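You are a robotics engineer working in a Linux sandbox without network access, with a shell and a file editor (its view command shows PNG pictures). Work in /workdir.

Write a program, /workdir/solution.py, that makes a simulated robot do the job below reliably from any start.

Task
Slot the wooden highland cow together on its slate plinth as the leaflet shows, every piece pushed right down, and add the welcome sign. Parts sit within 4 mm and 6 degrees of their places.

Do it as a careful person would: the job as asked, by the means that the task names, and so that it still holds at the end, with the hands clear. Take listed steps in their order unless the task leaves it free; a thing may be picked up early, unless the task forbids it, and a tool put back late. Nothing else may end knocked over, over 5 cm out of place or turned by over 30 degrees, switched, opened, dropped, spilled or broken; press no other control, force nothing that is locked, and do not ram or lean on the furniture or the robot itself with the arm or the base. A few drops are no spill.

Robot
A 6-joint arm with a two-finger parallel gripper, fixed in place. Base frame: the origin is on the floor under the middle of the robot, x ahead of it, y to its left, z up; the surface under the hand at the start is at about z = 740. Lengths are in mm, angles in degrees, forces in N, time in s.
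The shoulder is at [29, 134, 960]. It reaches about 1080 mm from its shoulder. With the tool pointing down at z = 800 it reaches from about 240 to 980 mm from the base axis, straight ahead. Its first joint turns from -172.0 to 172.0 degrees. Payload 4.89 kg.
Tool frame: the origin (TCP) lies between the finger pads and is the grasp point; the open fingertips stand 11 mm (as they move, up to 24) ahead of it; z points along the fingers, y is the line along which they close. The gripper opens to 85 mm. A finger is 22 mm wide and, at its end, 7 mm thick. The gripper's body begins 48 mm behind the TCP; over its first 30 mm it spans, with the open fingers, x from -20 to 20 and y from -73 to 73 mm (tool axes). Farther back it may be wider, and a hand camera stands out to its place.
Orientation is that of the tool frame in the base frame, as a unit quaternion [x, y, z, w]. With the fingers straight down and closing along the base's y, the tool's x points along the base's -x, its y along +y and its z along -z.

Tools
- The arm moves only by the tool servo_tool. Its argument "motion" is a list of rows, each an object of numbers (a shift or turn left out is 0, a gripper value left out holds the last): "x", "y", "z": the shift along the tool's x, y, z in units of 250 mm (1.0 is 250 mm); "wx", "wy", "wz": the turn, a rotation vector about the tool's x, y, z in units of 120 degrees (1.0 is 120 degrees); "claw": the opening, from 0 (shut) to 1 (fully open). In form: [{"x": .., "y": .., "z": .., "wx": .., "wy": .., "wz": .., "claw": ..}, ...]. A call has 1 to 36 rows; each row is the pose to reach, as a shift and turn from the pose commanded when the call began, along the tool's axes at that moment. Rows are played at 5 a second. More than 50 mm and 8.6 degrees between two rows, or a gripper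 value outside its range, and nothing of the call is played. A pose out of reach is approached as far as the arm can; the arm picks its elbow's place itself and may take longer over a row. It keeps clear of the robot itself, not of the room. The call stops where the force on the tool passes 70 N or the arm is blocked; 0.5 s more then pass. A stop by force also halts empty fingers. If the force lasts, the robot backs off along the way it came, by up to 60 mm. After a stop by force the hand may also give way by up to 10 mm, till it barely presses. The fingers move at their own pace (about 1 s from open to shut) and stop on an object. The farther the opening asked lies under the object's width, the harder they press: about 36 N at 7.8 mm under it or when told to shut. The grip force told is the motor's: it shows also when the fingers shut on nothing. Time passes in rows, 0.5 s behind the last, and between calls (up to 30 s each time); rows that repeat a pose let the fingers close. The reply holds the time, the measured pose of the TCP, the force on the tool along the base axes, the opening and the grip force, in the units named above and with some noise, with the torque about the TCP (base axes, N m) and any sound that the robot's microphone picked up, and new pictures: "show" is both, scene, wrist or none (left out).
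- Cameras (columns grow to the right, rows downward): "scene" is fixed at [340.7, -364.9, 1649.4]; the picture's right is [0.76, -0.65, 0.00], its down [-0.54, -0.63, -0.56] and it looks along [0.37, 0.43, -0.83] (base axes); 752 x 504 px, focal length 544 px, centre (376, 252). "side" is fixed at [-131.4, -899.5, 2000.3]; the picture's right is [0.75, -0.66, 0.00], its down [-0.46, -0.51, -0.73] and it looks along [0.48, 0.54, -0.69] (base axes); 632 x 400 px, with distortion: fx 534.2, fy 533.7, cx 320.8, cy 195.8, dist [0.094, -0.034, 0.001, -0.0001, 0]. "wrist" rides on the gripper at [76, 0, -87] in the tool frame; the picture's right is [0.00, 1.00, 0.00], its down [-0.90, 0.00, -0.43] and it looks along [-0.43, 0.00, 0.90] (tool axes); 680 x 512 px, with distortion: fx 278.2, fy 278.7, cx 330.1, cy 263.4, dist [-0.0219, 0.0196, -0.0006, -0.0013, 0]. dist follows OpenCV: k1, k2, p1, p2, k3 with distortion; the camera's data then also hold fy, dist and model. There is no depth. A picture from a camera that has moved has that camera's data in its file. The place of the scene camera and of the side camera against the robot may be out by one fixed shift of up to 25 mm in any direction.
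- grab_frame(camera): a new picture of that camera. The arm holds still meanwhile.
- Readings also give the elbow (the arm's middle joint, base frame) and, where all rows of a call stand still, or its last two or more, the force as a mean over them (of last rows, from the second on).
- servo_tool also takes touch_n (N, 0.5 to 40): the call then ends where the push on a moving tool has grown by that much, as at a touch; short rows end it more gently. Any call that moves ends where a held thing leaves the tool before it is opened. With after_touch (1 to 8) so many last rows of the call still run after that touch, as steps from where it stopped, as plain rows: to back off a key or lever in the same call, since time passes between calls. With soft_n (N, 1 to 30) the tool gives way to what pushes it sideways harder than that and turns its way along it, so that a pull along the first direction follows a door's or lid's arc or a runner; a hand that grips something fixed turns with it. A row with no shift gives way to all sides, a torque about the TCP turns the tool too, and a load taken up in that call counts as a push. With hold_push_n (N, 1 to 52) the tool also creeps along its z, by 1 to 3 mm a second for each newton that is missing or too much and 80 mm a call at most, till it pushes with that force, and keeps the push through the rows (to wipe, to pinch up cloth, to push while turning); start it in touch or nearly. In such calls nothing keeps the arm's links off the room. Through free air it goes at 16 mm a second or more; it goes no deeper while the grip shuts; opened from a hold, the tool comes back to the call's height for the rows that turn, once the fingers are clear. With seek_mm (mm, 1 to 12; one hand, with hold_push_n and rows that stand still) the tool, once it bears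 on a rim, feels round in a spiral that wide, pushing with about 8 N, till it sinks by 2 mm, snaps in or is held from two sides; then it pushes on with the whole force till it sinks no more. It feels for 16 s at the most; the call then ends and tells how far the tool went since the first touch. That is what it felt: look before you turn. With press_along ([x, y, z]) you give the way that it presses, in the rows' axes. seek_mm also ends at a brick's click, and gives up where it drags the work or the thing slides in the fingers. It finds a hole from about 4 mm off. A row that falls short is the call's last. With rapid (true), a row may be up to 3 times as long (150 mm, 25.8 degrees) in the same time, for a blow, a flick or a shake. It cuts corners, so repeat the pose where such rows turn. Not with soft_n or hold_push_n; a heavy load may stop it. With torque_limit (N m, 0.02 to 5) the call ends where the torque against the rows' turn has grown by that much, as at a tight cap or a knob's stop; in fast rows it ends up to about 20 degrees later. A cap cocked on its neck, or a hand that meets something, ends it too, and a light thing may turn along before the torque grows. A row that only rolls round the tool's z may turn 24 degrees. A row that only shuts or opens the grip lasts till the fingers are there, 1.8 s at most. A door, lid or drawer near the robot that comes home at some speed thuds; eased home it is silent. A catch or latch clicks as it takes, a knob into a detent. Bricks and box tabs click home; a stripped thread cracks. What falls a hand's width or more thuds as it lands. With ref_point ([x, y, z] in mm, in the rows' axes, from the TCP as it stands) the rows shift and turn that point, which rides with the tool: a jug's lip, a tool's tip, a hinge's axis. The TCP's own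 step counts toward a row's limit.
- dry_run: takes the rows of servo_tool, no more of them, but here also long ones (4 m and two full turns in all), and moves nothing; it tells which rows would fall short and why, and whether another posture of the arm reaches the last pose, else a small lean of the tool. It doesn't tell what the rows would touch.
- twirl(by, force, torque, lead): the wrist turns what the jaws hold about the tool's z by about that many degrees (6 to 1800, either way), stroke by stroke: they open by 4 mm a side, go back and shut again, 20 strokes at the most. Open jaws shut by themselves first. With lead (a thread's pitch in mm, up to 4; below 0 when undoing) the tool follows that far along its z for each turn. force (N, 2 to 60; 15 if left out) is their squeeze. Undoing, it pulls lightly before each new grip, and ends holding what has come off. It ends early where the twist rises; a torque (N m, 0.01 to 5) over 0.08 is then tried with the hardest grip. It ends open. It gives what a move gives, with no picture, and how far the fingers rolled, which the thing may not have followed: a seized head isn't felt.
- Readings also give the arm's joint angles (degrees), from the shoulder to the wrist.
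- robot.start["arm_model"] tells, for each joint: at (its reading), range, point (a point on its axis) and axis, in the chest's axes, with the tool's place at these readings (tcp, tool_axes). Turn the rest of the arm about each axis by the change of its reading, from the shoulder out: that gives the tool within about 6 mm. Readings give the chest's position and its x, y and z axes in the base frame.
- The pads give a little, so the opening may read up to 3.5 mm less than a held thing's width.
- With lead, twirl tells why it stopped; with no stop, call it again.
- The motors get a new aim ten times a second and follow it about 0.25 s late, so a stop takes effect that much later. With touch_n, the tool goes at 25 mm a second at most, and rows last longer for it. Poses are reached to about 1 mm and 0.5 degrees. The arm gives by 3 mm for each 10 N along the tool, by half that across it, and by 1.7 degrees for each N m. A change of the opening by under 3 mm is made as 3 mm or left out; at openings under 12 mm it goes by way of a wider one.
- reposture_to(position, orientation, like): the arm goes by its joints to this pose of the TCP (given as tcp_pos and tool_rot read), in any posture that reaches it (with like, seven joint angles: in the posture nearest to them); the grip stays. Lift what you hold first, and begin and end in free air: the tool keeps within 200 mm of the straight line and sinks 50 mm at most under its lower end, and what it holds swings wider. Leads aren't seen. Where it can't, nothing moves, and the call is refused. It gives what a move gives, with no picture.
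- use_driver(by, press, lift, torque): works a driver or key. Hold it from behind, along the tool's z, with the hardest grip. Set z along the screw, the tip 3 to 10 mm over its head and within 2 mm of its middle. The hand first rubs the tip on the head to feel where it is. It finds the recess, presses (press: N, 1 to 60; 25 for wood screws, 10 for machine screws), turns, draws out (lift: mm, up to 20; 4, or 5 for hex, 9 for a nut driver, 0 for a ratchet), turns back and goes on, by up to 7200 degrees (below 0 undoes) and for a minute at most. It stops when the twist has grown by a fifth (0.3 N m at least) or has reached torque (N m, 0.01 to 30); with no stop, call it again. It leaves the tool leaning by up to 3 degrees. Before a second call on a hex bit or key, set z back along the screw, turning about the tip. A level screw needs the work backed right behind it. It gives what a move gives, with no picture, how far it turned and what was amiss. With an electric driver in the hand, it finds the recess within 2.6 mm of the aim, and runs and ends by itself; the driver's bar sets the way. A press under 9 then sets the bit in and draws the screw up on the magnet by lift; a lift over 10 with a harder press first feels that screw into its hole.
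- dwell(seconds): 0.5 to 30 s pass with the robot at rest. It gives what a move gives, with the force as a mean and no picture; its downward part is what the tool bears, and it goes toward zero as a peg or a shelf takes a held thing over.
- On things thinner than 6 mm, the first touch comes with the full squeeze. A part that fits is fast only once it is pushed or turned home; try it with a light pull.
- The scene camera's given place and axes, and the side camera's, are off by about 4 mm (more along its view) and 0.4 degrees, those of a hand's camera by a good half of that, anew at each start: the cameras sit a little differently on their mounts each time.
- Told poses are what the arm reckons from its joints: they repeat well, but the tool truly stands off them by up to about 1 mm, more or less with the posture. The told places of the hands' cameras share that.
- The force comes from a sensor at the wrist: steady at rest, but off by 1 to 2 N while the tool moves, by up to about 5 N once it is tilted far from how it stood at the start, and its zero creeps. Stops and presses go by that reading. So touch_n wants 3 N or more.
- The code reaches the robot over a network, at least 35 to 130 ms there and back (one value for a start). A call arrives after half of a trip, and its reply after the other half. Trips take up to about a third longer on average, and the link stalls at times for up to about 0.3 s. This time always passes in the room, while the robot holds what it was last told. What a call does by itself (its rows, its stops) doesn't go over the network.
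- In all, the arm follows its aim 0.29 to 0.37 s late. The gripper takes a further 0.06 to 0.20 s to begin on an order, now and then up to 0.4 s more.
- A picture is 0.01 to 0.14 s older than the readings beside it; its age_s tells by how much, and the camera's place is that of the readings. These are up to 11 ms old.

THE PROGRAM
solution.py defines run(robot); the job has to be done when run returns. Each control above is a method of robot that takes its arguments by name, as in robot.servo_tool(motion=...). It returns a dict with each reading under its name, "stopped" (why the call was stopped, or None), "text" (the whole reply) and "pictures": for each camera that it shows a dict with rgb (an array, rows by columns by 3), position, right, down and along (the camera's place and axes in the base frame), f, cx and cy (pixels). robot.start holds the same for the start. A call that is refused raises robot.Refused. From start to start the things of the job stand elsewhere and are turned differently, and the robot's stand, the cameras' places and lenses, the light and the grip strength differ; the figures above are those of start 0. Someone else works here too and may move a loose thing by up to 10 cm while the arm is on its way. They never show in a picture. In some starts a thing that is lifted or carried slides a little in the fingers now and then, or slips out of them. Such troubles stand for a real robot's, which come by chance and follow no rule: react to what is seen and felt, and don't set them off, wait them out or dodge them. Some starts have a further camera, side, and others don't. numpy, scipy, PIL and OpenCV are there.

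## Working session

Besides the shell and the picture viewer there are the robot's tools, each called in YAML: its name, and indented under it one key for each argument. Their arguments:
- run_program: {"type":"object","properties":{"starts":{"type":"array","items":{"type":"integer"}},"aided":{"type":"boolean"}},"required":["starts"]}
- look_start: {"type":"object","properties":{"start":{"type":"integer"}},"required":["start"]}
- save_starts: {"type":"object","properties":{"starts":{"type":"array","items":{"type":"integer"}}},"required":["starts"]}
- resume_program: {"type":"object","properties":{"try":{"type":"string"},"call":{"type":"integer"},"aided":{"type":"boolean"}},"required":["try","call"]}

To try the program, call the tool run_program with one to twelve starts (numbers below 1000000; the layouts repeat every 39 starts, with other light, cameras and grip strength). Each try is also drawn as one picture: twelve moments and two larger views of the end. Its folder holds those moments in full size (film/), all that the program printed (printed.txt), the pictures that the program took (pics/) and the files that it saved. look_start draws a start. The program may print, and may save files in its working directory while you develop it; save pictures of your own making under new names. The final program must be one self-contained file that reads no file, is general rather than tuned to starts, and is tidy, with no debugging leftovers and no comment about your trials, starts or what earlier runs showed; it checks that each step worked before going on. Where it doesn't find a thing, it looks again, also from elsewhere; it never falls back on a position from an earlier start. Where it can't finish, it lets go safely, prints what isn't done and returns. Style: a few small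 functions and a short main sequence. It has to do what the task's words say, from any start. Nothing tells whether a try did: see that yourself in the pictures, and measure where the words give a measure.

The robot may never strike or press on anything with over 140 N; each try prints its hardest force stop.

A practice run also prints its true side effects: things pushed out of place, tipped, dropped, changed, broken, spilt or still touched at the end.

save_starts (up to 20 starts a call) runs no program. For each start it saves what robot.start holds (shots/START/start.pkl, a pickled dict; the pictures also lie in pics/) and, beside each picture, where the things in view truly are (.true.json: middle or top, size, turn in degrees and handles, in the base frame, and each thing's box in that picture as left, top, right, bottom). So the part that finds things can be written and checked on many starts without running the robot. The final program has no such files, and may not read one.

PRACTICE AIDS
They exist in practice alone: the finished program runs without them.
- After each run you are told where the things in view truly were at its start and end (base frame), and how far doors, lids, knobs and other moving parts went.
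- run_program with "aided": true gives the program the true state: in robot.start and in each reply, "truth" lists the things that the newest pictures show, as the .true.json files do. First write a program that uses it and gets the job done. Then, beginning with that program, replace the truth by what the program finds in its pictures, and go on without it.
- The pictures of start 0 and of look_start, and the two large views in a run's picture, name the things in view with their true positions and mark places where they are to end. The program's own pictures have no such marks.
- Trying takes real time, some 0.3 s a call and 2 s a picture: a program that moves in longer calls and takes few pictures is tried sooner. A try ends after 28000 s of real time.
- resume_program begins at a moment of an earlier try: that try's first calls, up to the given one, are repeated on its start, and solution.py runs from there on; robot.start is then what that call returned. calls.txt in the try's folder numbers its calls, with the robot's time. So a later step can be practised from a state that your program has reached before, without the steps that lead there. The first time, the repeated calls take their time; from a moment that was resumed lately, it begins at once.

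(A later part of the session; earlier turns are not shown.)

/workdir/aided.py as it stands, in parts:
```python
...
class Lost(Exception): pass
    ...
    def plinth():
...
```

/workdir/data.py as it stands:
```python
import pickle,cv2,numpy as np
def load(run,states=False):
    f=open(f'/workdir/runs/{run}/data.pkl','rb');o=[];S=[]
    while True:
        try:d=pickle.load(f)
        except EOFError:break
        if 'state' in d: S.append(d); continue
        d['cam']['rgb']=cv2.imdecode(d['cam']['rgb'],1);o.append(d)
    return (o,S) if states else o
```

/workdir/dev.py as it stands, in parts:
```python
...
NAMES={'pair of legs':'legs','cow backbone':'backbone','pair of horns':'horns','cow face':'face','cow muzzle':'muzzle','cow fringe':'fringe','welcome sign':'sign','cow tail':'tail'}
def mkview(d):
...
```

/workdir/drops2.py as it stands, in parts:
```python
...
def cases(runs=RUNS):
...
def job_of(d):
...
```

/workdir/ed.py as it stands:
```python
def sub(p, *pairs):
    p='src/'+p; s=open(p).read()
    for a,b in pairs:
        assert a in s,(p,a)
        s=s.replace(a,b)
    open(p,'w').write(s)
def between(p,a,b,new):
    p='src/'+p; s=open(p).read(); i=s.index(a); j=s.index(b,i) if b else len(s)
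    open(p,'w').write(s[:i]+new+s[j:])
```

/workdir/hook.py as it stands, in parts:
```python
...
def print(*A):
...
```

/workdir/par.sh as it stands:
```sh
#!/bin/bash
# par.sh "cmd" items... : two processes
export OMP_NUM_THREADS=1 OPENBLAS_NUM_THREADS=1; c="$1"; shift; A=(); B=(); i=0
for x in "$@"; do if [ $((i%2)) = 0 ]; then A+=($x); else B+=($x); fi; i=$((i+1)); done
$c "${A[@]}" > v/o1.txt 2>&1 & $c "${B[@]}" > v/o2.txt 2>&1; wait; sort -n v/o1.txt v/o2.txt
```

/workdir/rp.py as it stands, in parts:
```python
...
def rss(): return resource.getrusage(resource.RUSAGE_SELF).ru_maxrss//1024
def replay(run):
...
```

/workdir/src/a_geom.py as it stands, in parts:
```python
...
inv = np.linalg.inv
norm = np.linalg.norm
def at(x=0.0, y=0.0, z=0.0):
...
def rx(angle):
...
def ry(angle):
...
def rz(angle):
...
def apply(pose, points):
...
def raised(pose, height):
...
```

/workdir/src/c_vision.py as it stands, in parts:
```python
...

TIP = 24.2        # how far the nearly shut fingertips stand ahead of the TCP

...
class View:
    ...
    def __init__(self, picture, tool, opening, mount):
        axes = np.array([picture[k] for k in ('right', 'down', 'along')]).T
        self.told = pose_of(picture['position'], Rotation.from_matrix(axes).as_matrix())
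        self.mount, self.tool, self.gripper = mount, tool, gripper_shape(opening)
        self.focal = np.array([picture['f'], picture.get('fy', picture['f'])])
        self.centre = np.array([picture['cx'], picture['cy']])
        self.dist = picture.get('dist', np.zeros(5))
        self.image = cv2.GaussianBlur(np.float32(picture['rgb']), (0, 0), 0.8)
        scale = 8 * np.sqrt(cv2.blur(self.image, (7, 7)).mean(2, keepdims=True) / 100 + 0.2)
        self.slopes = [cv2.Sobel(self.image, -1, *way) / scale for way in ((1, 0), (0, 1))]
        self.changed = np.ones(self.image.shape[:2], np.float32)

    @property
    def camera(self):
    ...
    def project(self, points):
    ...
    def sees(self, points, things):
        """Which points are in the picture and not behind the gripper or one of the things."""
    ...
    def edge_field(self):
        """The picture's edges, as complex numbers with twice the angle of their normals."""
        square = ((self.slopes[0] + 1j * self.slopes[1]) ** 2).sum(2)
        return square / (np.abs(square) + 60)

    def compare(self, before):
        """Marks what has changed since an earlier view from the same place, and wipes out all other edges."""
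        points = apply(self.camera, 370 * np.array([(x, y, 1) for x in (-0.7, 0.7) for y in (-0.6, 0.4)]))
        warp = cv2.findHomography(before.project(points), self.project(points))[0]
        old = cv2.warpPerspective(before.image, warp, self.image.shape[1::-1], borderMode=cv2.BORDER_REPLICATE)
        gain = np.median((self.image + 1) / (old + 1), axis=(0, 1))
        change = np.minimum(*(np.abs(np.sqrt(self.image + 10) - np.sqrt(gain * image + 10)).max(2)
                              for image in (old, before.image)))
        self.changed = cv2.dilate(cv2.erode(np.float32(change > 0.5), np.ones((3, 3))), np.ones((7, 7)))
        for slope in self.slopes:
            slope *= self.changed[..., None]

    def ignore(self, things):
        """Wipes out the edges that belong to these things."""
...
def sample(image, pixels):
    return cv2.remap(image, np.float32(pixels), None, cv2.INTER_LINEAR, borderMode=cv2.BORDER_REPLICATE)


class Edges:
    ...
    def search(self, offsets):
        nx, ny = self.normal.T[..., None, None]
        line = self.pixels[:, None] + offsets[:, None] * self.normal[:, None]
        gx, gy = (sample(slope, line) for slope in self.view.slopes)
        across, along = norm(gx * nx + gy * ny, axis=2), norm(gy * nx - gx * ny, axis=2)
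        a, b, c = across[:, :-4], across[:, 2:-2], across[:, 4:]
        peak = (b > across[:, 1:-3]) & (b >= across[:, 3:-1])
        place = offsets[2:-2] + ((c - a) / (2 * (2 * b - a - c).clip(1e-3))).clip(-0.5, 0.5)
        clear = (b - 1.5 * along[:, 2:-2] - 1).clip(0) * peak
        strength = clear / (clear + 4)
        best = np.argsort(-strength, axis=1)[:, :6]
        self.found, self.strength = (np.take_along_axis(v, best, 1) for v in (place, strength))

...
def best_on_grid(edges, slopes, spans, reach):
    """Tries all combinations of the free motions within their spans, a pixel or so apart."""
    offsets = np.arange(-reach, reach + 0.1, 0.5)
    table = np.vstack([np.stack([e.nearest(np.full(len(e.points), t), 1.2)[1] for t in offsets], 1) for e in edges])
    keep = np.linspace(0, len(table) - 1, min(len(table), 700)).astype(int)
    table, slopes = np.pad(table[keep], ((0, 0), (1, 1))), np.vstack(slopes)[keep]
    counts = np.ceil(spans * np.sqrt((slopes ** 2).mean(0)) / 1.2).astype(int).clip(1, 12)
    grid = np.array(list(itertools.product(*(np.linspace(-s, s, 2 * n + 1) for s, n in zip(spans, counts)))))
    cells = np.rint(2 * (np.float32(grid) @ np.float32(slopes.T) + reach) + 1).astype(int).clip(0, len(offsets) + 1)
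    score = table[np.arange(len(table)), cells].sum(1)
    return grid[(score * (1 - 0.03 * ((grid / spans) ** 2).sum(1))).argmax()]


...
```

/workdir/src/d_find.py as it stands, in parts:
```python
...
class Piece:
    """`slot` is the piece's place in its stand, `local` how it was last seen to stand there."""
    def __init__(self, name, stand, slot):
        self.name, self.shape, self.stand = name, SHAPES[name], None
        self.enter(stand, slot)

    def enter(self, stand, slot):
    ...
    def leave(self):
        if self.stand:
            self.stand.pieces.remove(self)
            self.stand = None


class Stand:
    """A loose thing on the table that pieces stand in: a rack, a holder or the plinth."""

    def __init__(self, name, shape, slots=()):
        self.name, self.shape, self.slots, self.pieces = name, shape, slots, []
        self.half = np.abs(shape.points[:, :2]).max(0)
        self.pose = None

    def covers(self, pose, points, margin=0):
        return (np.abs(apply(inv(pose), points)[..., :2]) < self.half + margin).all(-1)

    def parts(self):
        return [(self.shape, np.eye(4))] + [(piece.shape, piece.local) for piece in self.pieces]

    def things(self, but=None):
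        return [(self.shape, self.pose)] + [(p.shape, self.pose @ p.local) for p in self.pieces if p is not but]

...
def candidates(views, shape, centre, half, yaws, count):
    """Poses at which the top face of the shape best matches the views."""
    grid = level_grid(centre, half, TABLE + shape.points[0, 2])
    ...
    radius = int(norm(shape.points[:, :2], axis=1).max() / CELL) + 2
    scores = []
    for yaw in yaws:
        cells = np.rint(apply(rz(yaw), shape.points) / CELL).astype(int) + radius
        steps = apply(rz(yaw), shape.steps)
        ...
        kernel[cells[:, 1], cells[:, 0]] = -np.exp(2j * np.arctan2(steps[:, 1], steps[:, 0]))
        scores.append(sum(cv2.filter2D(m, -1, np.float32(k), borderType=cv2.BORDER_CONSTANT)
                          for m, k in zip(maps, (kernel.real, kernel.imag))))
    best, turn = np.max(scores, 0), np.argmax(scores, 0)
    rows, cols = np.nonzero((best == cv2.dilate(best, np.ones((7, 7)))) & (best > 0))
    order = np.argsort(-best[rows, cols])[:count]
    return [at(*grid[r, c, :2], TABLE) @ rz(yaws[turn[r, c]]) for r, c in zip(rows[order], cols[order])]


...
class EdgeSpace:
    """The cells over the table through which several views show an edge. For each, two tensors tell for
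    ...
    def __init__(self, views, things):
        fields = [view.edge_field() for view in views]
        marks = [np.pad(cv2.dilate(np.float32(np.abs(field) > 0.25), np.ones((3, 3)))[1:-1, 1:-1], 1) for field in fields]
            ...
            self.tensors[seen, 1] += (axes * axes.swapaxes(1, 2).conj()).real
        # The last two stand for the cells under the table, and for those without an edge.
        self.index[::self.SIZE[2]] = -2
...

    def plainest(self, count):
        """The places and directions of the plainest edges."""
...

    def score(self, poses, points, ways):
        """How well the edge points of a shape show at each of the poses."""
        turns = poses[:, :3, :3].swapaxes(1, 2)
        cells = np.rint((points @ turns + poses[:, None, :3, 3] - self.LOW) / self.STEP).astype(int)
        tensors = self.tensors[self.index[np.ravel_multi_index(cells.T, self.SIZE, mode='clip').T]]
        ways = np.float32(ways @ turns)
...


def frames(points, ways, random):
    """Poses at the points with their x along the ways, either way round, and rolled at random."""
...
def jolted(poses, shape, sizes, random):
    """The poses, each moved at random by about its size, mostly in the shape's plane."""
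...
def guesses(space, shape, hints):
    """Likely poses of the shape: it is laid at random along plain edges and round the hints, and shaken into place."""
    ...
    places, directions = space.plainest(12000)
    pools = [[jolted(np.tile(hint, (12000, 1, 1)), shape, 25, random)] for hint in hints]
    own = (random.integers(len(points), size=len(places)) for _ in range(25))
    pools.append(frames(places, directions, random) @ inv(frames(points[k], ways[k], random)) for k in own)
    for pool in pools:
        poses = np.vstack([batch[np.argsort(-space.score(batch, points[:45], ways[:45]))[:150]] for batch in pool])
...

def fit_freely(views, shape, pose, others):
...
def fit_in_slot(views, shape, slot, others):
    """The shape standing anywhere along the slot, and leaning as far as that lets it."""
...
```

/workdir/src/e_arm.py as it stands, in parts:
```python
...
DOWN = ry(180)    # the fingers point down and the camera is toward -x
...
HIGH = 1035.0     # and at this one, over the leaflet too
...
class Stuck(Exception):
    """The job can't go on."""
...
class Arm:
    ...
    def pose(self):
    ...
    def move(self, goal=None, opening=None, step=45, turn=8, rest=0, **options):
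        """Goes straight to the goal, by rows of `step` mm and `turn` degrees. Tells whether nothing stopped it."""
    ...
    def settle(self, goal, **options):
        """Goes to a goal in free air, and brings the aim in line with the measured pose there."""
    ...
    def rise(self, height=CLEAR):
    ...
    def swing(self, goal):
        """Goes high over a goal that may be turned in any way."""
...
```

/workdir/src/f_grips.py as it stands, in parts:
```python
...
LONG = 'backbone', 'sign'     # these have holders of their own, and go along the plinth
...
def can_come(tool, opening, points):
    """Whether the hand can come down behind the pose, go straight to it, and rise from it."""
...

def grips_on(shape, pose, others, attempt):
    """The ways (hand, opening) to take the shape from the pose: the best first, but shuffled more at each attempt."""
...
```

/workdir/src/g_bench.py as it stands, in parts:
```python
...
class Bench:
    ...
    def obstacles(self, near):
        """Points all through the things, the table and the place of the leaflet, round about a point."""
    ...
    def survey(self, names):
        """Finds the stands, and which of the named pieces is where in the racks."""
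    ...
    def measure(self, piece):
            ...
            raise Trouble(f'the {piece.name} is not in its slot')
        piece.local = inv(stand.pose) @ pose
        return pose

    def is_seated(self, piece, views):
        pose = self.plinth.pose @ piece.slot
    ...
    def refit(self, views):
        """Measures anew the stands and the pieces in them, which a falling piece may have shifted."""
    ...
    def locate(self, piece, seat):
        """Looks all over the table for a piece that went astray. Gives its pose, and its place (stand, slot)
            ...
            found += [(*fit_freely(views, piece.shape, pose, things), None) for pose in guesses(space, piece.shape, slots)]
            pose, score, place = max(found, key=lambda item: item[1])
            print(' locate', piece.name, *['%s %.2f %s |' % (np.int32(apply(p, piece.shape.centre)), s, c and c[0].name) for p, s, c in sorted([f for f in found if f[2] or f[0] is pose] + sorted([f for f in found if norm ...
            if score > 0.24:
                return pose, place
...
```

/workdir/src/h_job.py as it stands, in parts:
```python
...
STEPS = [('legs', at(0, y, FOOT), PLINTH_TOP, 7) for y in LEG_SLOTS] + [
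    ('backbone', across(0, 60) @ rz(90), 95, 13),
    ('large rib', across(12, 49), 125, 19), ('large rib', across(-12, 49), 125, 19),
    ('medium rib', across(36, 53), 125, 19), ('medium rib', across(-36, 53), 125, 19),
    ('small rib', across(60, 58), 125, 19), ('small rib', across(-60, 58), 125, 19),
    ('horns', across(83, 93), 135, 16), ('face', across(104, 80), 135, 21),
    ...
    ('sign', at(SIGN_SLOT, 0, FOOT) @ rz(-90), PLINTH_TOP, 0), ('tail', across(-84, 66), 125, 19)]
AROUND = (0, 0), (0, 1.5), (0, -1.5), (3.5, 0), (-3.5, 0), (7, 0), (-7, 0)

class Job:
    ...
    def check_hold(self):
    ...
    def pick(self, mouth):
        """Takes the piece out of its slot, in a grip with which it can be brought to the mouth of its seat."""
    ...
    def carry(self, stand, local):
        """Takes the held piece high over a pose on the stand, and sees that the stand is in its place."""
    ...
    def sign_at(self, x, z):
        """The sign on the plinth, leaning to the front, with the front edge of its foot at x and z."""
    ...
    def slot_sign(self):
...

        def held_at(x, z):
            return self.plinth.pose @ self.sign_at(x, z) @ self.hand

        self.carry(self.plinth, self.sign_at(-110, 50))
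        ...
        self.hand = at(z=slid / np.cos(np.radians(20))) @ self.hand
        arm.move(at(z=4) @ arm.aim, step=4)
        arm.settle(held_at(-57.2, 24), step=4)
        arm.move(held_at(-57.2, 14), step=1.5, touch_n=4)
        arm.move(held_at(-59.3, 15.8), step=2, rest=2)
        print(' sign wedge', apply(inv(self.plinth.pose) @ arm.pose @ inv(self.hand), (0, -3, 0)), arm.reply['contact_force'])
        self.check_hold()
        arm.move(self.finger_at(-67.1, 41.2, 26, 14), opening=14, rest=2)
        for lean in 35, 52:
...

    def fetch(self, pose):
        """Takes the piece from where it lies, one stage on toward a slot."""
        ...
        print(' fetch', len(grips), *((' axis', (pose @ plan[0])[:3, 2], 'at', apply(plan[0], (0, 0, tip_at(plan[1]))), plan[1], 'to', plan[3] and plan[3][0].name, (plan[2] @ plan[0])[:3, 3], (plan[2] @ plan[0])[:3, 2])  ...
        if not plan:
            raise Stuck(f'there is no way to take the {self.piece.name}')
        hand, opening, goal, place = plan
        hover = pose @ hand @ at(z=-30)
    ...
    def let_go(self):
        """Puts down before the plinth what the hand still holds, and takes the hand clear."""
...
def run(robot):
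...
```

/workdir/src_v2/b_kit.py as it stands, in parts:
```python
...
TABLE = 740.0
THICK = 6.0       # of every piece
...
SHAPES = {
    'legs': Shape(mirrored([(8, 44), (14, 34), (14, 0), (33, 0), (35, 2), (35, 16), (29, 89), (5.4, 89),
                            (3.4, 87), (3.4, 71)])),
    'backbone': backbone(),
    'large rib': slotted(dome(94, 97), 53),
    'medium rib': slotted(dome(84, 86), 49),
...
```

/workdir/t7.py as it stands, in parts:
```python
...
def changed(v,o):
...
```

```bash
cd /workdir
python - <<'E'
import glob,re,numpy as np
tot={}
for f in sorted(glob.glob('/workdir/runs/0[23]*/log.txt')):
    seq=[]
    def flush():
        if len(seq)>1: print(f[14:28],seq[0][0],' '.join('(%g,%g)%.0f[%.0f,%.0f]'%tuple(s[1]) for s in seq))
    for l in open(f):
        m=re.search(r'insert (.*?) \[(.*?)\] (\S+) \[(.*)\]',l)
        if m:
            v=[*map(float,m[2].split()),float(m[3]),*map(float,m[4].split(',')[:2])]
            if v[0]==0 and v[1]==0: flush(); seq=[]; tot[m[1]]=tot.get(m[1],0)+1
            seq.append((m[1],v))
    flush()
print(tot)
E
grep -h "sign slid\|sign wedge\|sign press" runs/0[23]*/log.txt | awk '{$1="";$2="";printf "%s |",$0} /press/{print ""}' | sed 's/  */ /g' | cut -c1-140
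```

```text
020_start42/lo large rib (0,0)4[-2,-0] (0,1.5)4[-2,0] (0,-1.5)4[-0,0] (3.5,0)57[-1,0] (-3.5,0)57[-1,0] (0,3.5)27[-1,0] (0,-3.5)27[-1,0] (7,0)57[0,-1] (-7,0)63[-1,0]
020_start42/lo large rib (0,0)62[-1,-0] (0,1.5)62[-0,-1] (0,-1.5)62[-0,0] (3.5,0)62[-1,-0] (-3.5,0)8[-1,0] (-3.5,3.5)32[-1,0] (-3.5,-3.5)32[-0,-0] (3.5,0)62[-1,0] (-10.5,0)62[-1,0]
020_start42/lo small rib (0,0)43[0,0] (0,1.5)43[0,0] (0,-1.5)43[-1,0] (3.5,0)0[-1,0]
020_start44/lo legs (0,0)14[-1,1] (0,1.5)0[1,-1]
020_start46/lo legs (0,0)17[1,1] (0,1.5)16[1,-1] (0,-1.5)22[-2,-1] (3.5,0)14[1,-0] (-3.5,0)14[2,0] (0,3.5)24[-1,0] (0,-3.5)24[-2,0] (7,0)10[1,-0] (-7,0)12[1,0]
020_start46/lo backbone (0,0)24[1,2] (0,1.5)27[-0,3] (0,-1.5)31[0,-1] (3.5,0)31[-1,-0] (-3.5,0)33[-1,-0] (0,3.5)31[0,-1] (0,-3.5)31[0,-1] (7,0)27[0,-1] (-7,0)32[0,-0]
020_start47/lo legs (0,0)14[-3,0] (0,1.5)14[-1,0] (0,-1.5)0[-0,0]
020_start47/lo medium rib (0,0)11[-1,1] (0,1.5)11[-2,0] (0,-1.5)11[-1,0] (3.5,0)60[0,1] (-3.5,0)59[-0,1] (0,3.5)33[-1,1]
021_start43/lo legs (0,0)12[-3,-0] (0,1.5)14[-1,0] (0,-1.5)-0[0,0]
021_start43/lo legs (0,0)13[-2,-0] (0,1.5)15[-2,0] (0,-1.5)1[1,-0]
021_start44/lo legs (0,0)12[-3,1] (0,1.5)1[-0,-0]
021_start45/lo small rib (0,0)43[-0,1] (0,1.5)43[-0,1] (0,-1.5)43[0,1] (3.5,0)0[-0,0]
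022_start47/lo legs (0,0)12[-1,-0] (0,1.5)26[-1,0] (0,-1.5)12[-3,1] (3.5,0)26[-2,1] (-3.5,0)27[-2,-0] (7,0)26[-1,1] (-7,0)26[-1,0]
022_start47/lo small rib (0,0)58[-1,1] (0,1.5)58[-1,1] (0,-1.5)58[-1,1] (3.5,0)58[-0,1] (-3.5,0)58[-1,1] (7,0)58[-2,1] (-7,0)58[-2,0]
022_start47/lo fringe (0,0)13[-1,1] (0,1.5)13[-0,0] (0,-1.5)13[-2,3] (3.5,0)13[-2,1] (-3.5,0)13[-1,1] (7,0)13[-2,2] (-7,0)13[-1,1]
022_start47/lo fringe (0,0)18[-2,1] (0,1.5)18[-2,1] (0,-1.5)18[-1,2] (3.5,0)18[-1,1] (-3.5,0)18[-2,2] (7,0)18[-2,2] (-7,0)18[-1,3]
022_start47/lo fringe (0,0)18[-1,2] (0,1.5)18[-1,1] (0,-1.5)18[-1,2] (3.5,0)18[-2,1] (-3.5,0)18[-1,2] (7,0)18[-2,2] (-7,0)18[-2,1]
022_start47/lo fringe (0,0)18[-1,1] (0,1.5)18[-2,1] (0,-1.5)18[-2,1] (3.5,0)18[-1,1] (-3.5,0)18[-1,1] (7,0)18[-2,1] (-7,0)18[-1,1]
022_start47/lo fringe (0,0)22[-1,1] (0,1.5)22[-1,1] (0,-1.5)22[-1,1] (3.5,0)22[0,1] (-3.5,0)22[0,1] (7,0)22[-0,0] (-7,0)22[-1,0]
024_start11/lo small rib (0,0)42[-1,0] (0,1.5)42[-1,0] (0,-1.5)42[-1,0] (3.5,0)0[-0,0]
027_start14/lo legs (0,0)14[-2,-0] (0,1.5)14[-3,-0] (0,-1.5)1[-0,-1]
033_start13/lo legs (0,0)12[-3,-0] (0,1.5)14[-3,0] (0,-1.5)1[-0,-0]
033_start13/lo legs (0,0)11[-4,-1] (0,1.5)14[1,-0] (0,-1.5)0[-0,1]
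033_start14/lo legs (0,0)14[-0,-0] (0,1.5)14[-2,-0] (0,-1.5)0[-0,-1]
033_start14/lo legs (0,0)14[0,-1] (0,1.5)14[-0,-0] (0,-1.5)0[1,-1]
035_start102/l small rib (0,0)43[-0,1] (0,1.5)42[-1,0] (0,-1.5)0[1,-0]
035_start108/l legs (0,0)12[-3,1] (0,1.5)0[-1,-0]
035_start110/l legs (0,0)12[-3,-0] (0,1.5)14[-1,-0] (0,-1.5)13[-4,1] (3.5,0)14[-2,-0] (-3.5,0)14[0,-0] (7,0)15[-3,0] (-7,0)13[1,-0]
{'legs': 96, 'backbone': 38, 'large rib': 62, 'medium rib': 62, 'small rib': 64, 'horns': 27, 'face': 32, 'muzzle': 27, 'fringe': 31, 'tail': 21, 'sign': 2}
 slid 2.61 True | wedge [-58.02 0.64 17.2 ] [1.2, 0.5, 5.8] | press -0.08 [-1.8, -1.1, 5.7] |
 slid 2.19 True | wedge [-58.68 -0.02 16.38] [1.2, -1.7, 1.9] | press -0.68 [-3.5, -2.7, 1.0] |
 slid -0.20 True | wedge [-57.88 -0.29 16.72] [3.0, -0.9, 3.1] | press -0.08 [-1.7, -2.3, 1.5] |
 slid -0.18 True | wedge [-57.43 0.03 17.72] [6.1, -0.3, 1.5] | press 0.32 [1.0, -0.7, 0.2] |
 slid 1.69 True | wedge [-58.14 0.19 16.29] [2.7, -0.1, 1.1] | press -0.08 [0.2, -0.5, 0.4] |
 slid 1.63 True | wedge [-58.5 -0.56 16.16] [1.7, 1.7, 1.0] | press 0.02 [-0.8, 2.0, -0.9] |
 slid -0.63 True | wedge [-58.15 -0.53 16.02] [1.9, -0.2, 0.8] | press -0.68 [1.1, 1.3, -0.6] |
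 slid 2.66 True | wedge [-58.6 0.63 18.1 ] [2.1, 0.6, 5.2] | press -0.08 [0.3, 0.2, 0.7] |
 slid 1.09 True | wedge [-57.38 0.02 16.02] [5.6, 2.1, -0.7] | press 0.02 [-0.1, 2.7, -0.4] |
 slid 1.79 True | wedge [-59.19 0.07 15.83] [1.6, 1.1, 0.7] | press -0.58 [0.4, 2.0, 0.4] |
 slid -0.86 True | wedge [-57.14 0.13 16.29] [7.2, 1.1, 0.5] | press 0.32 [1.1, -0.4, 0.6] |
 slid -0.16 True | wedge [-58.32 0.05 16.69] [5.3, 0.0, 0.6] | press -0.58 [0.3, 0.8, -1.1] |
 slid 2.40 True | wedge [-58.7 0.68 18.92] [0.5, 1.4, 5.5] | press -0.38 [-0.2, 0.7, 0.9] |
 slid 0.99 True | wedge [-58.64 0.27 17.98] [1.8, 2.7, 4.4] | press -0.08 [-0.2, 2.4, 0.3] |
 slid 2.94 | wedge [-57.46 0.03 15.63] [5.4, -0.8, 0.0] | press -0.18 [0.1, -1.1, -0.1] |
 slid -1.56 | wedge [-58.33 -0.09 16.78] [2.7, -0.2, 3.9] | press -0.08 [-1.0, -2.1, 1.9] |
 slid 4.14 | wedge [-57.87 0.43 16.54] [2.9, 0.4, 1.5] | press -0.38 [1.4, 0.1, 0.9] |
 slid -0.26 | wedge [-57.72 -0.17 18. ] [1.5, -1.8, 3.0] | press -0.68 [1.0, -1.2, -0.7] |
 slid -0.36 | wedge [-57.29 -0.69 16.17] [4.3, -0.3, 1.1] | press 0.92 [-1.3, 0.1, 2.4] |
 slid 3.74 | wedge [-58.89 0.25 16.32] [0.8, 1.4, 0.0] | press 0.02 [-1.5, 2.4, -0.9] |
 slid 2.04 | wedge [-57.55 0.27 17.2 ] [5.1, -1.7, 0.5] | press -0.08 [5.3, -3.0, 0.3] |
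 slid 1.74 | wedge [-57.9 -0.18 18.75] [-0.1, 0.9, 4.0] | press -5.88 [-2.9, 0.0, -1.0] |
 slid -0.56 | wedge [-58.71 0.1 16.32] [2.5, 0.4, 1.1] | press 0.22 [1.6, 0.4, -0.3] |
 slid 1.04 | wedge [-58.1 -0.01 18.53] [0.2, 0.0, 5.3] | press -0.28 [-1.2, -1.3, 1.9] |
 slid 1.94 | wedge [-57.4 -0.4 17.11] [2.4, -1.5, 1.4] | press 0.72 [-1.2, 1.2, 1.0] |
 slid 2.44 | wedge [-57.22 0.25 16.53] [5.7, -0.1, -0.5] | press 0.52 [1.2, 0.3, 0.1] |
```

```bash
cd /workdir && python - <<'E'
from ed import *
sub('c_vision.py',
("""        self.image = cv2.GaussianBlur(np.float32(picture['rgb']), (0, 0), 0.8)
        scale = 8 * np.sqrt(cv2.blur(self.image, (7, 7)).mean(2, keepdims=True) / 100 + 0.2)
        self.slopes = [cv2.Sobel(self.image, -1, *way) / scale for way in ((1, 0), (0, 1))]
        self.changed = np.ones(self.image.shape[:2], np.float32)
""","""        image = cv2.GaussianBlur(np.float32(picture['rgb']), (0, 0), 0.8)
        scale = 8 * np.sqrt(cv2.blur(image, (7, 7)).mean(2, keepdims=True) / 100 + 0.2)
        self.slopes = [np.int16(FINE * cv2.Sobel(image, -1, *way) / scale) for way in ((1, 0), (0, 1))]
        self.image, self.changed = np.uint8(image + 0.5), np.ones(image.shape[:2], np.uint8)
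"""),
("TIP = 24.2 ","FINE = 100        # a picture's slopes are kept as whole numbers, this much magnified\nTIP = 24.2 "),
("""        square = ((self.slopes[0] + 1j * self.slopes[1]) ** 2).sum(2)
""","""        square = (((self.slopes[0] + np.complex64(1j) * self.slopes[1]) / FINE) ** 2).sum(2)
"""),
("""        old = cv2.warpPerspective(before.image, warp, self.image.shape[1::-1], borderMode=cv2.BORDER_REPLICATE)
        gain = np.median((self.image + 1) / (old + 1), axis=(0, 1))
        change = np.minimum(*(np.abs(np.sqrt(self.image + 10) - np.sqrt(gain * image + 10)).max(2)
                              for image in (old, before.image)))
        self.changed = cv2.dilate(cv2.erode(np.float32(change > 0.5), np.ones((3, 3))), np.ones((7, 7)))
""","""        new, old = np.float32(self.image), np.float32(before.image)
        warped = cv2.warpPerspective(old, warp, new.shape[1::-1], borderMode=cv2.BORDER_REPLICATE)
        gain = np.median((new + 1) / (warped + 1), axis=(0, 1))
        change = np.minimum(*(np.abs(np.sqrt(new + 10) - np.sqrt(gain * image + 10)).max(2) for image in (old, warped)))
        self.changed = cv2.dilate(cv2.erode(np.uint8(change > 0.5), np.ones((3, 3))), np.ones((7, 7)))
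"""),
("""    return cv2.remap(image, np.float32(pixels), None, cv2.INTER_LINEAR, borderMode=cv2.BORDER_REPLICATE)
""","""    return np.float32(cv2.remap(image, np.float32(pixels), None, cv2.INTER_LINEAR, borderMode=cv2.BORDER_REPLICATE))
"""),
("(sample(slope, line) for","(sample(slope, line) / FINE for"),
("""    cells = np.rint(2 * (np.float32(grid) @ np.float32(slopes.T) + reach) + 1).astype(int).clip(0, len(offsets) + 1)
    score = table[np.arange(len(table)), cells].sum(1)
""","""    score = sum(row[np.rint(2 * (grid @ slope + reach) + 1).astype(int).clip(0, len(row) - 1)]
                for row, slope in zip(table, slopes))
"""))
sub('d_find.py',
("""    scores = []
    for yaw in yaws:
""","""    best, turn = np.zeros((2, *edges.shape))
    for yaw in yaws:
"""),
("""        scores.append(sum(cv2.filter2D(m, -1, np.float32(k), borderType=cv2.BORDER_CONSTANT)
                          for m, k in zip(maps, (kernel.real, kernel.imag))))
    best, turn = np.max(scores, 0), np.argmax(scores, 0)
""","""        score = sum(cv2.filter2D(m, -1, np.float32(k), borderType=cv2.BORDER_CONSTANT)
                    for m, k in zip(maps, (kernel.real, kernel.imag)))
        best, turn = np.maximum(score, best), np.where(score > best, yaw, turn)
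"""),
("rz(yaws[turn[r, c]])","rz(turn[r, c])"))
between('d_find.py',"        fields = [view.edge_field() for view in views]","        # The last two stand",'''        taken = self.cells_with_edges(views)
        self.points = self.LOW + self.STEP * np.argwhere(taken)
        self.index = np.full(taken.size, -1, np.int32)
        self.index[taken.ravel()] = np.arange(len(self.points))
        self.tensors = np.zeros((len(self.points) + 2, 2, 3, 3), np.float32)
        for view in views:
            field = view.edge_field()
            thin = 2 * (gaussian_filter(field, 1) - gaussian_filter(field, 4))
            for some in np.array_split(np.arange(len(self.points)), 10):
                self.add(view, thin, some[view.sees(self.points[some], things)])
''')
sub('d_find.py',
("""    def plainest(self, count):""",'''    def cells_with_edges(self, views):
        layer = self.LOW + self.STEP * np.moveaxis(np.indices((*self.SIZE[:2], 1)), 0, -1)[:, :, 0]
        votes = np.zeros(self.SIZE, np.uint8)
        for view in views:
            marks = np.pad(cv2.dilate(np.uint8(np.abs(view.edge_field()) > 0.25), np.ones((3, 3)))[1:-1, 1:-1], 1)
            for k in range(1, self.SIZE[2]):
                votes[..., k] += sample(marks, view.project(layer + (0, 0, self.STEP * k))) > 0
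        return next(votes >= least for least in itertools.count(3) if (votes >= least).mean() < 0.08)

    def add(self, view, field, cells):
        pixels = view.project(self.points[cells])
        axes = np.stack([(view.project(self.points[cells] + way) - pixels) @ (1, 1j) for way in np.eye(3)], 1)
        axes = (axes / norm(axes, axis=1, keepdims=True))[..., None]
        pixels = tuple(np.rint(pixels[:, ::-1]).astype(int).T)
        self.tensors[cells, 0] -= (field[pixels].conj()[:, None, None] * axes * axes.swapaxes(1, 2)).real
        self.tensors[cells, 0] -= 0.5 * np.eye(3) * (1 - view.changed[pixels])[:, None, None]
        self.tensors[cells, 1] += (axes * axes.swapaxes(1, 2).conj()).real

    def plainest(self, count):'''),
("""    pools = [[jolted(np.tile(hint, (12000, 1, 1)), shape, 25, random)] for hint in hints]
    own = (random.integers(len(points), size=len(places)) for _ in range(25))
    pools.append(frames(places, directions, random) @ inv(frames(points[k], ways[k], random)) for k in own)
""","""    pools = [[jolted(np.tile(hint, (12000, 1, 1)), shape, 25, random)] for hint in hints]
    own = (random.integers(len(points), size=len(places)) for _ in range(25))
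    pools.append(frames(places, directions, random) @ inv(frames(points[k], ways[k], random)) for k in own)
"""),
('''        """How well the edge points of a shape show at each of the poses."""
''','''        """How well the edge points of a shape show at each of the poses."""
        if len(poses) > 1000:
            return np.concatenate([self.score(half, points, ways) for half in np.array_split(poses, 2)])
'''))
E
cat > t9.py <<'E'
from rp import *
import tracemalloc
T=[time.time()]
def mem(t):
    c,p=tracemalloc.get_traced_memory(); print('MEM',t,c>>20,p>>20,'rss',rss(),'t %.1f'%(time.time()-T[0])); T[0]=time.time(); tracemalloc.reset_peak()
mem('start')
job,D=replay('033_start14'); b=job.bench; mem('survey'); D=D[-18:]
legs=[p for s in b.racks for p in s.pieces if p.name=='legs']
for p,s in zip(legs,STEPS): p.leave(); p.enter(b.plinth,s[1])
bb=b.holders[0].pieces[0]; bb.leave()
V=[mkview(v) for v in D[-18:]]; mem('scan')
b.refit(V); mem('refit'); things=b.things()
for v,o in zip(V,b.first_scan): v.ignore(things); v.compare(o)
mem('compare')
sp=EdgeSpace(V,things); mem('space %d'%len(sp.points))
G=list(guesses(sp,bb.shape,[bb.home[0].pose@bb.home[1]])); mem('guess')
print(max(fit_freely(V,bb.shape,g,things)[1] for g in G)); mem('fit')
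E
python t9.py | grep -v follow
```

```text
MEM start 0 0 rss 104 t 0.0
plinth [789.75012216  52.76692188] -0.6674050874907254 mount [ 1.91563474 -0.16726266 -8.24116756  0.09661567 -0.36460498  0.6199094 ]
 edge [-232.92738347    0.            0.            0.            0.            0.71706077] [0.09, 0.32, 0.56]
MEM survey 0 0 rss 418 t 17.7
MEM scan 0 0 rss 418 t 0.2
MEM refit 0 0 rss 418 t 1.1
MEM compare 0 0 rss 418 t 1.2
MEM space 490627 0 0 rss 464 t 10.1
MEM guess 0 0 rss 531 t 6.9
0.3473416360700334
MEM fit 0 0 rss 531 t 3.3
```

```bash
cd /workdir && cat > cs.py <<'E'
"""All locate cases: yields dict(name, job, V (raw view dicts), O, seat, truth centre or None)."""
from dev import *
import drops2
def nat(run):
    D,S=data.load(run,True); O=D[:18]
    for s in S:
        st=s['state']; V=[d for d in D if d['call']>s['call']][:18]
        class R: start=dict(tcp_pos=[0,0,0],tool_rot=[0,1,0,0])
        job=Job(R); b=job.bench
        for x,(n,pose,ps) in zip(b.stands,st['stands']):
            x.pose=pose; x.pieces=[]
            for a,sl,l in ps: Piece(a,x,sl).local=l
        b.edge=st['edge']; job.piece=Piece(st['name'],b.stands[st['home'][0]],st['home'][1]); job.piece.leave()
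        known=[(p.name,x.pose@p.local) for x in b.stands for p in x.pieces]
        T={tuple(np.round(t['centre'])):t for v in V for t in v['truth'] or [] if NAMES.get(t['name'],t['name'])==st['name']}
        T=[t for t in T.values() if not any(n==st['name'] and norm(p[:2,3]-t['centre'][:2])<8 for n,p in known)]
        for o in O: o['mount']=V[0]['mount']
        M=[d for d in D if d['call']<=s['call'] and 'measure' in d['tag']][-2:]
        yield dict(name=st['name'],job=job,V=V,O=O,M=M,seat=st['seat'],truth=T[0] if T else None,id='%s#%d'%(run.replace('_start','/'),s['call']))
def old():
    for i,d in enumerate(drops2.cases()):
        job=drops2.job_of(d); D=None
        yield dict(name=d['name'],job=job,V=d['views'][:18],O=d['old'][:18],M=d['old'][:18],seat=d['seat'],truth=d['truth'],id='old%d'%i)
NAT=['035_start%d'%s for s in (102,103,105,106,110)]
def allcases(runs=None):
    if runs is None: yield from old()
    for r in runs or NAT: yield from nat(r)
E
cat > t11.py <<'E'
from cs import *
def cols(V,shape,pose,others):
    P=apply(pose,shape.centre+0.85*(shape.face[::9]-shape.centre)); o=[]
    for v in V:
        s=v.sees(P,others); n=abs(pose[:3,1]@(v.camera[:3,3]-P.mean(0)))/norm(v.camera[:3,3]-P.mean(0))
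        if s.any() and n>.15: o.append(sample(v.image,v.project(P[s])[None])[0])
    return np.vstack(o) if o else np.zeros((1,3))
sel=[int(a) for a in sys.argv[1:]]
for i,c in enumerate(allcases()):
    if i%2 not in sel: continue
    job=c['job']; b=job.bench; p=job.piece; shape=p.shape
    V=[mkview(v) for v in c['V']]; O=[mkview(v) for v in c['O']]
    ref=cols([mkview(v) for v in c['M']],shape,p.home[0].pose@p.home[1],b.things())
    b.refit(V); things=b.things(); slots=[p.home[0].pose@p.home[1],b.plinth.pose@c['seat']]
    for v in V: v.ignore(things)
    R=[(*fit_in_slot(V,shape,s,things),'slot') for s in slots]
    for v,o in zip(V,O): v.compare(o)
    R+=[(*fit_freely(V,shape,g,things),'') for g in guesses(EdgeSpace(V,things),shape,slots)]
    R.sort(key=lambda r:-r[1]); mid=(shape.low+shape.high)/2
    out=[(norm(apply(q,mid)-c['truth']['centre']) if c['truth'] else 999,s,k,q,cols(V,shape,q,things)) for q,s,k in R]
    pickle.dump(dict(id=c['id'],name=c['name'],ref=ref,out=out),open('v/c%d.pkl'%i,'wb'))
    f=[o for o in out if o[0]>10][:1]; t=[o for o in out if o[0]<4][:1]
    print(i,c['id'],c['name'],np.int32(np.median(ref,0)),*['| e%d %.2f %s %s'%(o[0],o[1],o[2],np.int32(np.median(o[4],0))) for o in t+f],flush=True)
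E
timeout 575 ./par.sh "python t11.py" 0 1
```

```text
0 old0 legs [8 5 7] | e0 0.32 slot [7 5 6] | e328 0.07 slot [131 132 141]
1 old1 large rib [55 40 26] | e1 0.48  [192 161 115] | e189 0.13  [110 123 105]
2 old2 large rib [130  98  65] | e0 0.49  [179 147 103] | e50 0.13  [168 134  91]
3 old3 medium rib [91 46 25] | e0 0.40 slot [84 42 23] | e34 0.26  [90 66 39]
4 old4 small rib [15  6  4] | e997 0.10  [121  85  60]
5 old5 large rib [130  95  55] | e1 0.39 slot [143 106  63] | e413 0.29  [40 39 38]
6 old6 small rib [28 11  4] | e1093 0.31  [15  3  2]
7 old7 horns [61 47 31] | e2 0.59  [213 203 184] | e180 0.07  [70 53 32]
8 old8 muzzle [0 0 0] | e2 0.39  [71 38 31] | e11 0.37  [82 46 37]
9 old9 medium rib [102  50  27] | e0 0.25 slot [98 46 23] | e207 0.21  [194 146  96]
10 old10 medium rib [73 31 14] | e1 0.37  [119  52  23] | e16 0.15  [117  52  24]
11 old11 horns [154 130 111] | e1 0.57  [133 117 103] | e12 0.46  [104  89  77]
12 old12 sign [108  82  61] | e0 0.78  [199 170 129] | e93 0.16  [124  95  65]
13 old13 large rib [102  77  52] | e1 0.44 slot [139 102  70] | e503 0.37  [166 154 150]
14 old14 medium rib [69 28 12] | e2 0.28  [58 21  7] | e11 0.20  [84 35 18]
15 old15 small rib [17  6  4] | e1 0.46  [78 46 36] | e194 0.06  [175 136 104]
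16 old16 fringe [133  90  37] | e1 0.28 slot [168 116  51] | e17 0.23  [188 140  69]
17 old17 large rib [100  66  38] | e1 0.50  [250 215 157] | e405 0.11  [153 115  79]
18 old18 large rib [185 133  81] | e2 0.25  [135  98  60] | e21 0.20  [133  96  59]
19 old19 medium rib [131  52  22] | e1 0.43  [218 113  56] | e16 0.21  [216 112  56]
20 old20 small rib [31 12  7] | e1336 0.18  [152 106  62]
21 old21 legs [5 3 2] | e0 0.41  [29 22 17] | e15 0.20  [27 19 14]
22 old22 legs [4 2 1] | e31 0.13  [15 10 12]
23 old23 large rib [101  71  43] | e1 0.44  [187 146  92] | e322 0.11  [154 119  89]
24 old24 medium rib [77 34 16] | e1 0.47  [194 105  57] | e151 0.16  [85 92 88]
25 old25 medium rib [53 17  5] | e0 0.35  [97 40 16] | e13 0.18  [93 38 15]
26 old26 fringe [65 38  8] | e0 0.31 slot [100  62  19] | e490 0.26  [137 128 128]
27 035/102#61 legs [8 5 4] | e1 0.46  [19 12 10] | e18 0.32  [22 14 12]
28 035/103#322 sign [97 67 44] | e1 0.74  [209 172 129] | e35 0.25  [45 49 48]
29 035/105#261 muzzle [132  76  64] | e973 0.21  [206 195 188]
30 035/106#40 legs [11  7  7] | e2 0.51  [18 11  9] | e22 0.23  [0 0 0]
31 035/106#79 legs [11  7  7] | e2 0.69  [64 52 47] | e336 0.20  [0 0 0]
32 035/110#333 fringe [105  67  22] | e0 0.43  [177 132  54] | e78 0.13  [82 55 34]
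33 035/110#372 fringe [105  66  22] | e1 0.47  [194 146  63] | e373 0.23  [90 63 41]
34 035/110#480 tail [53 12  9] | e1576 0.32  [60 38 21]
35 035/110#508 tail [55 12  9] | e1578 0.32  [125  94  65]
36 035/110#536 tail [56 12  9] | e1582 0.33  [0 0 0]
37 035/110#564 tail [56 12  9] | e1580 0.31  [93 65 40]
38 035/110#592 tail [56 12  9] | e1745 0.28  [125  93  62]
39 035/110#620 tail [56 12  9] | e1744 0.27  [83 62 41]
40 035/110#648 tail [56 12  9] | e1744 0.29  [91 67 43]
41 035/110#676 tail [56 12  9] | e1580 0.32  [102  77  51]
```

```bash
cd /workdir
cat > t12.py <<'E'
import pickle,numpy as np
def share(ref,C):
    r,g,b=np.median(ref,0); R,G,B=C.T
    hue=np.abs((G-B)-(g-b)/(r-b+1)*(R-B))<4+0.1*(R-B)
    sat=(R-B+3)/(R+10)>0.3*(r-b)/(r+10)
    lit=(R>0.3*r-3)&(R<7*r+40)
    return (hue&sat&lit).mean()
for i in range(42):
    d=pickle.load(open('v/c%d.pkl'%i,'rb')); o=[(e,s,share(d['ref'],c),k) for e,s,k,q,c in d['out']]
    t=[x for x in o if x[0]<4][:1]; f=sorted([x for x in o if x[0]>10],key=lambda x:-x[1]*min(1,x[2]/.6))[:1]
    print(i,d['name'],*['| e%d %.2f c%.2f %s'%x for x in t+f])
E
python t12.py
```

```text
0 legs | e0 0.32 c0.84 slot | e40 0.05 c0.13 
1 large rib | e1 0.48 c0.80  | e189 0.13 c0.62 
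2 large rib | e0 0.49 c1.00  | e50 0.13 c0.99 
3 medium rib | e0 0.40 c1.00 slot | e34 0.26 c0.73 
4 small rib | e1058 0.05 c0.47 slot
5 large rib | e1 0.39 c1.00 slot | e416 0.25 c0.54 
6 small rib | e1093 0.31 c0.75 
7 horns | e2 0.59 c0.75  | e180 0.07 c0.87 
8 muzzle | e2 0.39 c0.01  | e65 0.07 c1.00 slot
9 medium rib | e0 0.25 c1.00 slot | e207 0.21 c0.24 
10 medium rib | e1 0.37 c1.00  | e16 0.15 c0.96 
11 horns | e1 0.57 c0.97  | e12 0.46 c0.94 
12 sign | e0 0.78 c0.93  | e93 0.16 c1.00 
13 large rib | e1 0.44 c1.00 slot | e257 0.17 c0.97 
14 medium rib | e2 0.28 c0.99  | e11 0.20 c1.00 
15 small rib | e1 0.46 c1.00  | e137 0.05 c0.16 slot
16 fringe | e1 0.28 c0.97 slot | e17 0.23 c0.87 
17 large rib | e1 0.50 c0.02  | e405 0.11 c1.00 
18 large rib | e2 0.25 c0.99  | e21 0.20 c0.92 
19 medium rib | e1 0.43 c0.98  | e16 0.21 c0.98 
20 small rib | e1336 0.18 c0.29 
21 legs | e0 0.41 c1.00  | e15 0.20 c0.97 
22 legs | e31 0.13 c0.90 
23 large rib | e1 0.44 c0.99  | e322 0.11 c0.95 
24 medium rib | e1 0.47 c1.00  | e151 0.16 c0.30 
25 medium rib | e0 0.35 c1.00  | e13 0.18 c0.94 
26 fringe | e0 0.31 c0.95 slot | e10 0.24 c0.99 
27 legs | e1 0.46 c0.99  | e18 0.32 c0.95 
28 sign | e1 0.74 c1.00  | e334 0.24 c1.00 
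29 muzzle | e971 0.19 c0.09 
30 legs | e2 0.51 c0.97  | e14 0.13 c0.73 
31 legs | e2 0.69 c0.71  | e231 0.05 c0.13 slot
32 fringe | e0 0.43 c0.97  | e78 0.13 c1.00 
33 fringe | e1 0.47 c0.67  | e373 0.23 c0.99 
34 tail | e1699 0.05 c0.18 
35 tail | e1698 0.06 c0.15 
36 tail | e1710 0.08 c0.27 
37 tail | e1712 0.04 c0.14 
38 tail | e1701 0.05 c0.13 
39 tail | e1718 0.09 c0.10 
40 tail | e1695 0.08 c0.13 
41 tail | e1718 0.08 c0.13 
```

```bash
cd /workdir && python - <<'E'
from ed import *
sub('d_find.py',
("""        self.name, self.shape, self.stand = name, SHAPES[name], None
""","""        self.name, self.shape, self.stand, self.colour = name, SHAPES[name], None, None
"""),
("""            self.stand = None


class Stand:""",'''            self.stand = None

    def colours(self, views, pose, others):
        """What the views show where the piece's faces would be."""
        points = apply(pose, self.shape.centre + 0.85 * (self.shape.face[::9] - self.shape.centre))
        return np.vstack([sample(view.image, view.project(points)[None])[0, view.sees(points, others)] for view in views])

    def likeness(self, views, pose, others):
        """1 where the views show the piece's colour at the pose, in whatever light, and down to 0.55 where not."""
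        if self.colour is None:
            return 1.0
        (r, g, b), (red, green, blue) = self.colour, self.colours(views, pose, others).T
        hue = np.abs(green - blue - (g - b) / max(r - b, 1) * (red - blue)) < 4 + 0.11 * (red - blue)
        full = (red - blue + 3) / (red + 10) > 0.3 * (r - b) / (r + 10)
        alike = (hue | (red > 240)) & full & (red > 0.3 * r - 3) & (red < 7 * r + 40)
        return np.interp(alike.sum() / (len(alike) + 1), (0.15, 0.6), (0.55, 1))


class Stand:'''))
sub('g_bench.py',
("""        piece.local = inv(stand.pose) @ pose
        return pose
""","""        piece.local = inv(stand.pose) @ pose
        piece.colour = np.median(piece.colours(views, pose, self.things(piece)), axis=0)
        return pose
"""),
("""            pose, score, place = max(found, key=lambda item: item[1])
""","""            found = [(pose, score * piece.likeness(views, pose, things), place) for pose, score, place in found]
            pose, score, place = max(found, key=lambda item: item[1])
"""),
("if score > 0.24:","if score > 0.23:"))
sub('f_grips.py',
('''def grips_on(''','''def plan_drag(shape, pose, others, edge):
    """The tool's pose with the shut fingers on the shape, and the shift that takes the shape to more room."""
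    centre, body = apply(pose, shape.centre), shape.body(pose)[:, :2]
    tree = cKDTree(others[others[:, 2] > TABLE + 2, :2])

    def room(shift):
        return sum(tree.query(body + share * shift[:2])[0].clip(max=30).mean() for share in (0.3, 0.6, 1))

    shifts = [apply(rz(angle), (50, 0, 0)) for angle in range(0, 360, 15)]
    shifts = sorted((shift for shift in shifts if apply(inv(edge), centre + shift)[0] > 40), key=room)[:-6:-1]
    for lean, shift, yaw in itertools.product((0, 20, -20, 35, -35), shifts, (0, 45, -45, 90, -90)):
        tool = at(*centre) @ at(z=THICK / 2) @ rz(yaw) @ ry(lean) @ DOWN @ at(z=-TIP)
        if can_come(at(z=5) @ tool, 0, others) and can_come(at(*shift) @ at(z=5) @ tool, 0, others):
            return tool, shift


def grips_on('''))
sub('h_job.py',
("""        if not plan:
            raise Stuck(f'there is no way to take the {self.piece.name}')
        hand, opening""","""        if not plan:
            return self.drag(pose)
        hand, opening"""),
('''    def fetch(self, pose):''','''    def drag(self, pose):
        """Slides a piece that can't be gripped where it lies, with the fingertips on its face."""
        arm, shape = self.arm, self.piece.shape
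        plan = plan_drag(shape, pose, self.bench.obstacles(apply(pose, shape.centre)), self.bench.edge)
        print('! drag', plan and (plan[0][:3, 3], plan[0][:3, 2], plan[1]))
        if not plan:
            raise Stuck(f'there is no way to take the {self.piece.name}')
        tool, shift = plan
        arm.swing(tool @ at(z=-50))
        arm.settle(tool @ at(z=-50), step=30, opening=0)
        arm.move(tool @ at(z=8), step=3, touch_n=4)
        arm.move(at(*shift) @ arm.aim, step=4, hold_push_n=6)
        print('! dragged', arm.pose[:3, 3], arm.reply['contact_force'], arm.reply['stopped'])
        arm.aim = arm.pose
        arm.move(arm.aim @ at(z=-50), step=15)

    def fetch(self, pose):'''),
("AROUND = (0, 0), (0, 1.5), (0, -1.5), (3.5, 0), (-3.5, 0), (7, 0), (-7, 0)",
 "AROUND = (0, 0), (0, 1.5), (0, -1.5), (3.5, 0), (-3.5, 0), (-1.5, -0.7), (1.5, 0.7), (7, 0), (-7, 0)"),
("""        def held_at(x, z):
            return self.plinth.pose @ self.sign_at(x, z) @ self.hand
""","""        def held_at(x, z, y=0):
            return self.plinth.pose @ at(y=y) @ self.sign_at(x, z) @ self.hand
"""),
("""        arm.move(at(z=4) @ arm.aim, step=4)
        arm.settle(held_at(-57.2, 24), step=4)
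        arm.move(held_at(-57.2, 14), step=1.5, touch_n=4)
        arm.move(held_at(-59.3, 15.8), step=2, rest=2)
        print(' sign wedge', apply(inv(self.plinth.pose) @ arm.pose @ inv(self.hand), (0, -3, 0)), arm.reply['contact_force'])
        self.check_hold()
""","""        for x, y in (0, 0), (-1, 0), (-0.5, 1.3), (-0.5, -1.3), (-1, 0):
            arm.move(at(z=5) @ arm.aim, step=4)
            arm.settle(held_at(x - 57.2, 24, y), step=4)
            arm.move(held_at(x - 57.2, 14, y), step=1.5, touch_n=4)
            t = apply(inv(self.plinth.pose) @ arm.pose @ inv(self.hand), (0, -3, 0))
            arm.move(held_at(x - 59.3, 15.8, y), step=2, rest=2)
            print('! sign wedge', t, apply(inv(self.plinth.pose) @ arm.pose @ inv(self.hand), (0, -3, 0)), arm.reply['contact_force'])
            self.check_hold()
            if arm.pose[2, 3] < arm.aim[2, 3] + 1.7:
                break
"""))
E
cat > x3.py <<'E'


def run(robot):
    job = Job(robot); arm, bench = job.arm, job.bench
    bench.survey([step[0] for step in STEPS if step[0] not in LONG])
    rng = np.random.default_rng(int(abs(job.plinth.pose[0, 3] * 1e6)))
    try: job.add(*STEPS[-2])
    except Stuck as t: print('! STUCK', t)
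    for name in [rng.choice(['face', 'large rib', 'tail', 'horns'])]:
        piece = job.piece = next(p for s in bench.racks for p in s.pieces if p.name == name)
        goal = job.plinth.pose @ at(-140, rng.uniform(-30, 30), 4) @ rz(rng.uniform(-30, 30)) @ rx(rng.choice([-25, 25]))
        try:
            job.pick(raised(goal, 850))
            arm.rise(HIGH); arm.move(raised(goal @ job.hand, HIGH)); arm.move(goal @ job.hand); arm.move(opening=60, rest=6)
            pose = bench.locate(piece, STEPS[3][1])[0]; print('!', name, apply(pose, piece.shape.centre), pose[2, 1])
            job.drag(pose)
            pose = bench.locate(piece, STEPS[3][1])[0]; print('!', name, apply(pose, piece.shape.centre), pose[2, 1])
        except (Stuck, Trouble) as t: print('! STUCK', t); break
    job.let_go()
E
./build.sh x3.py; (for i in $(seq 1 170); do free -m | awk '/Mem/{print $3}'; sleep 3; done > v/mem.txt 2>&1 &) 
```

```text
(no output)
```

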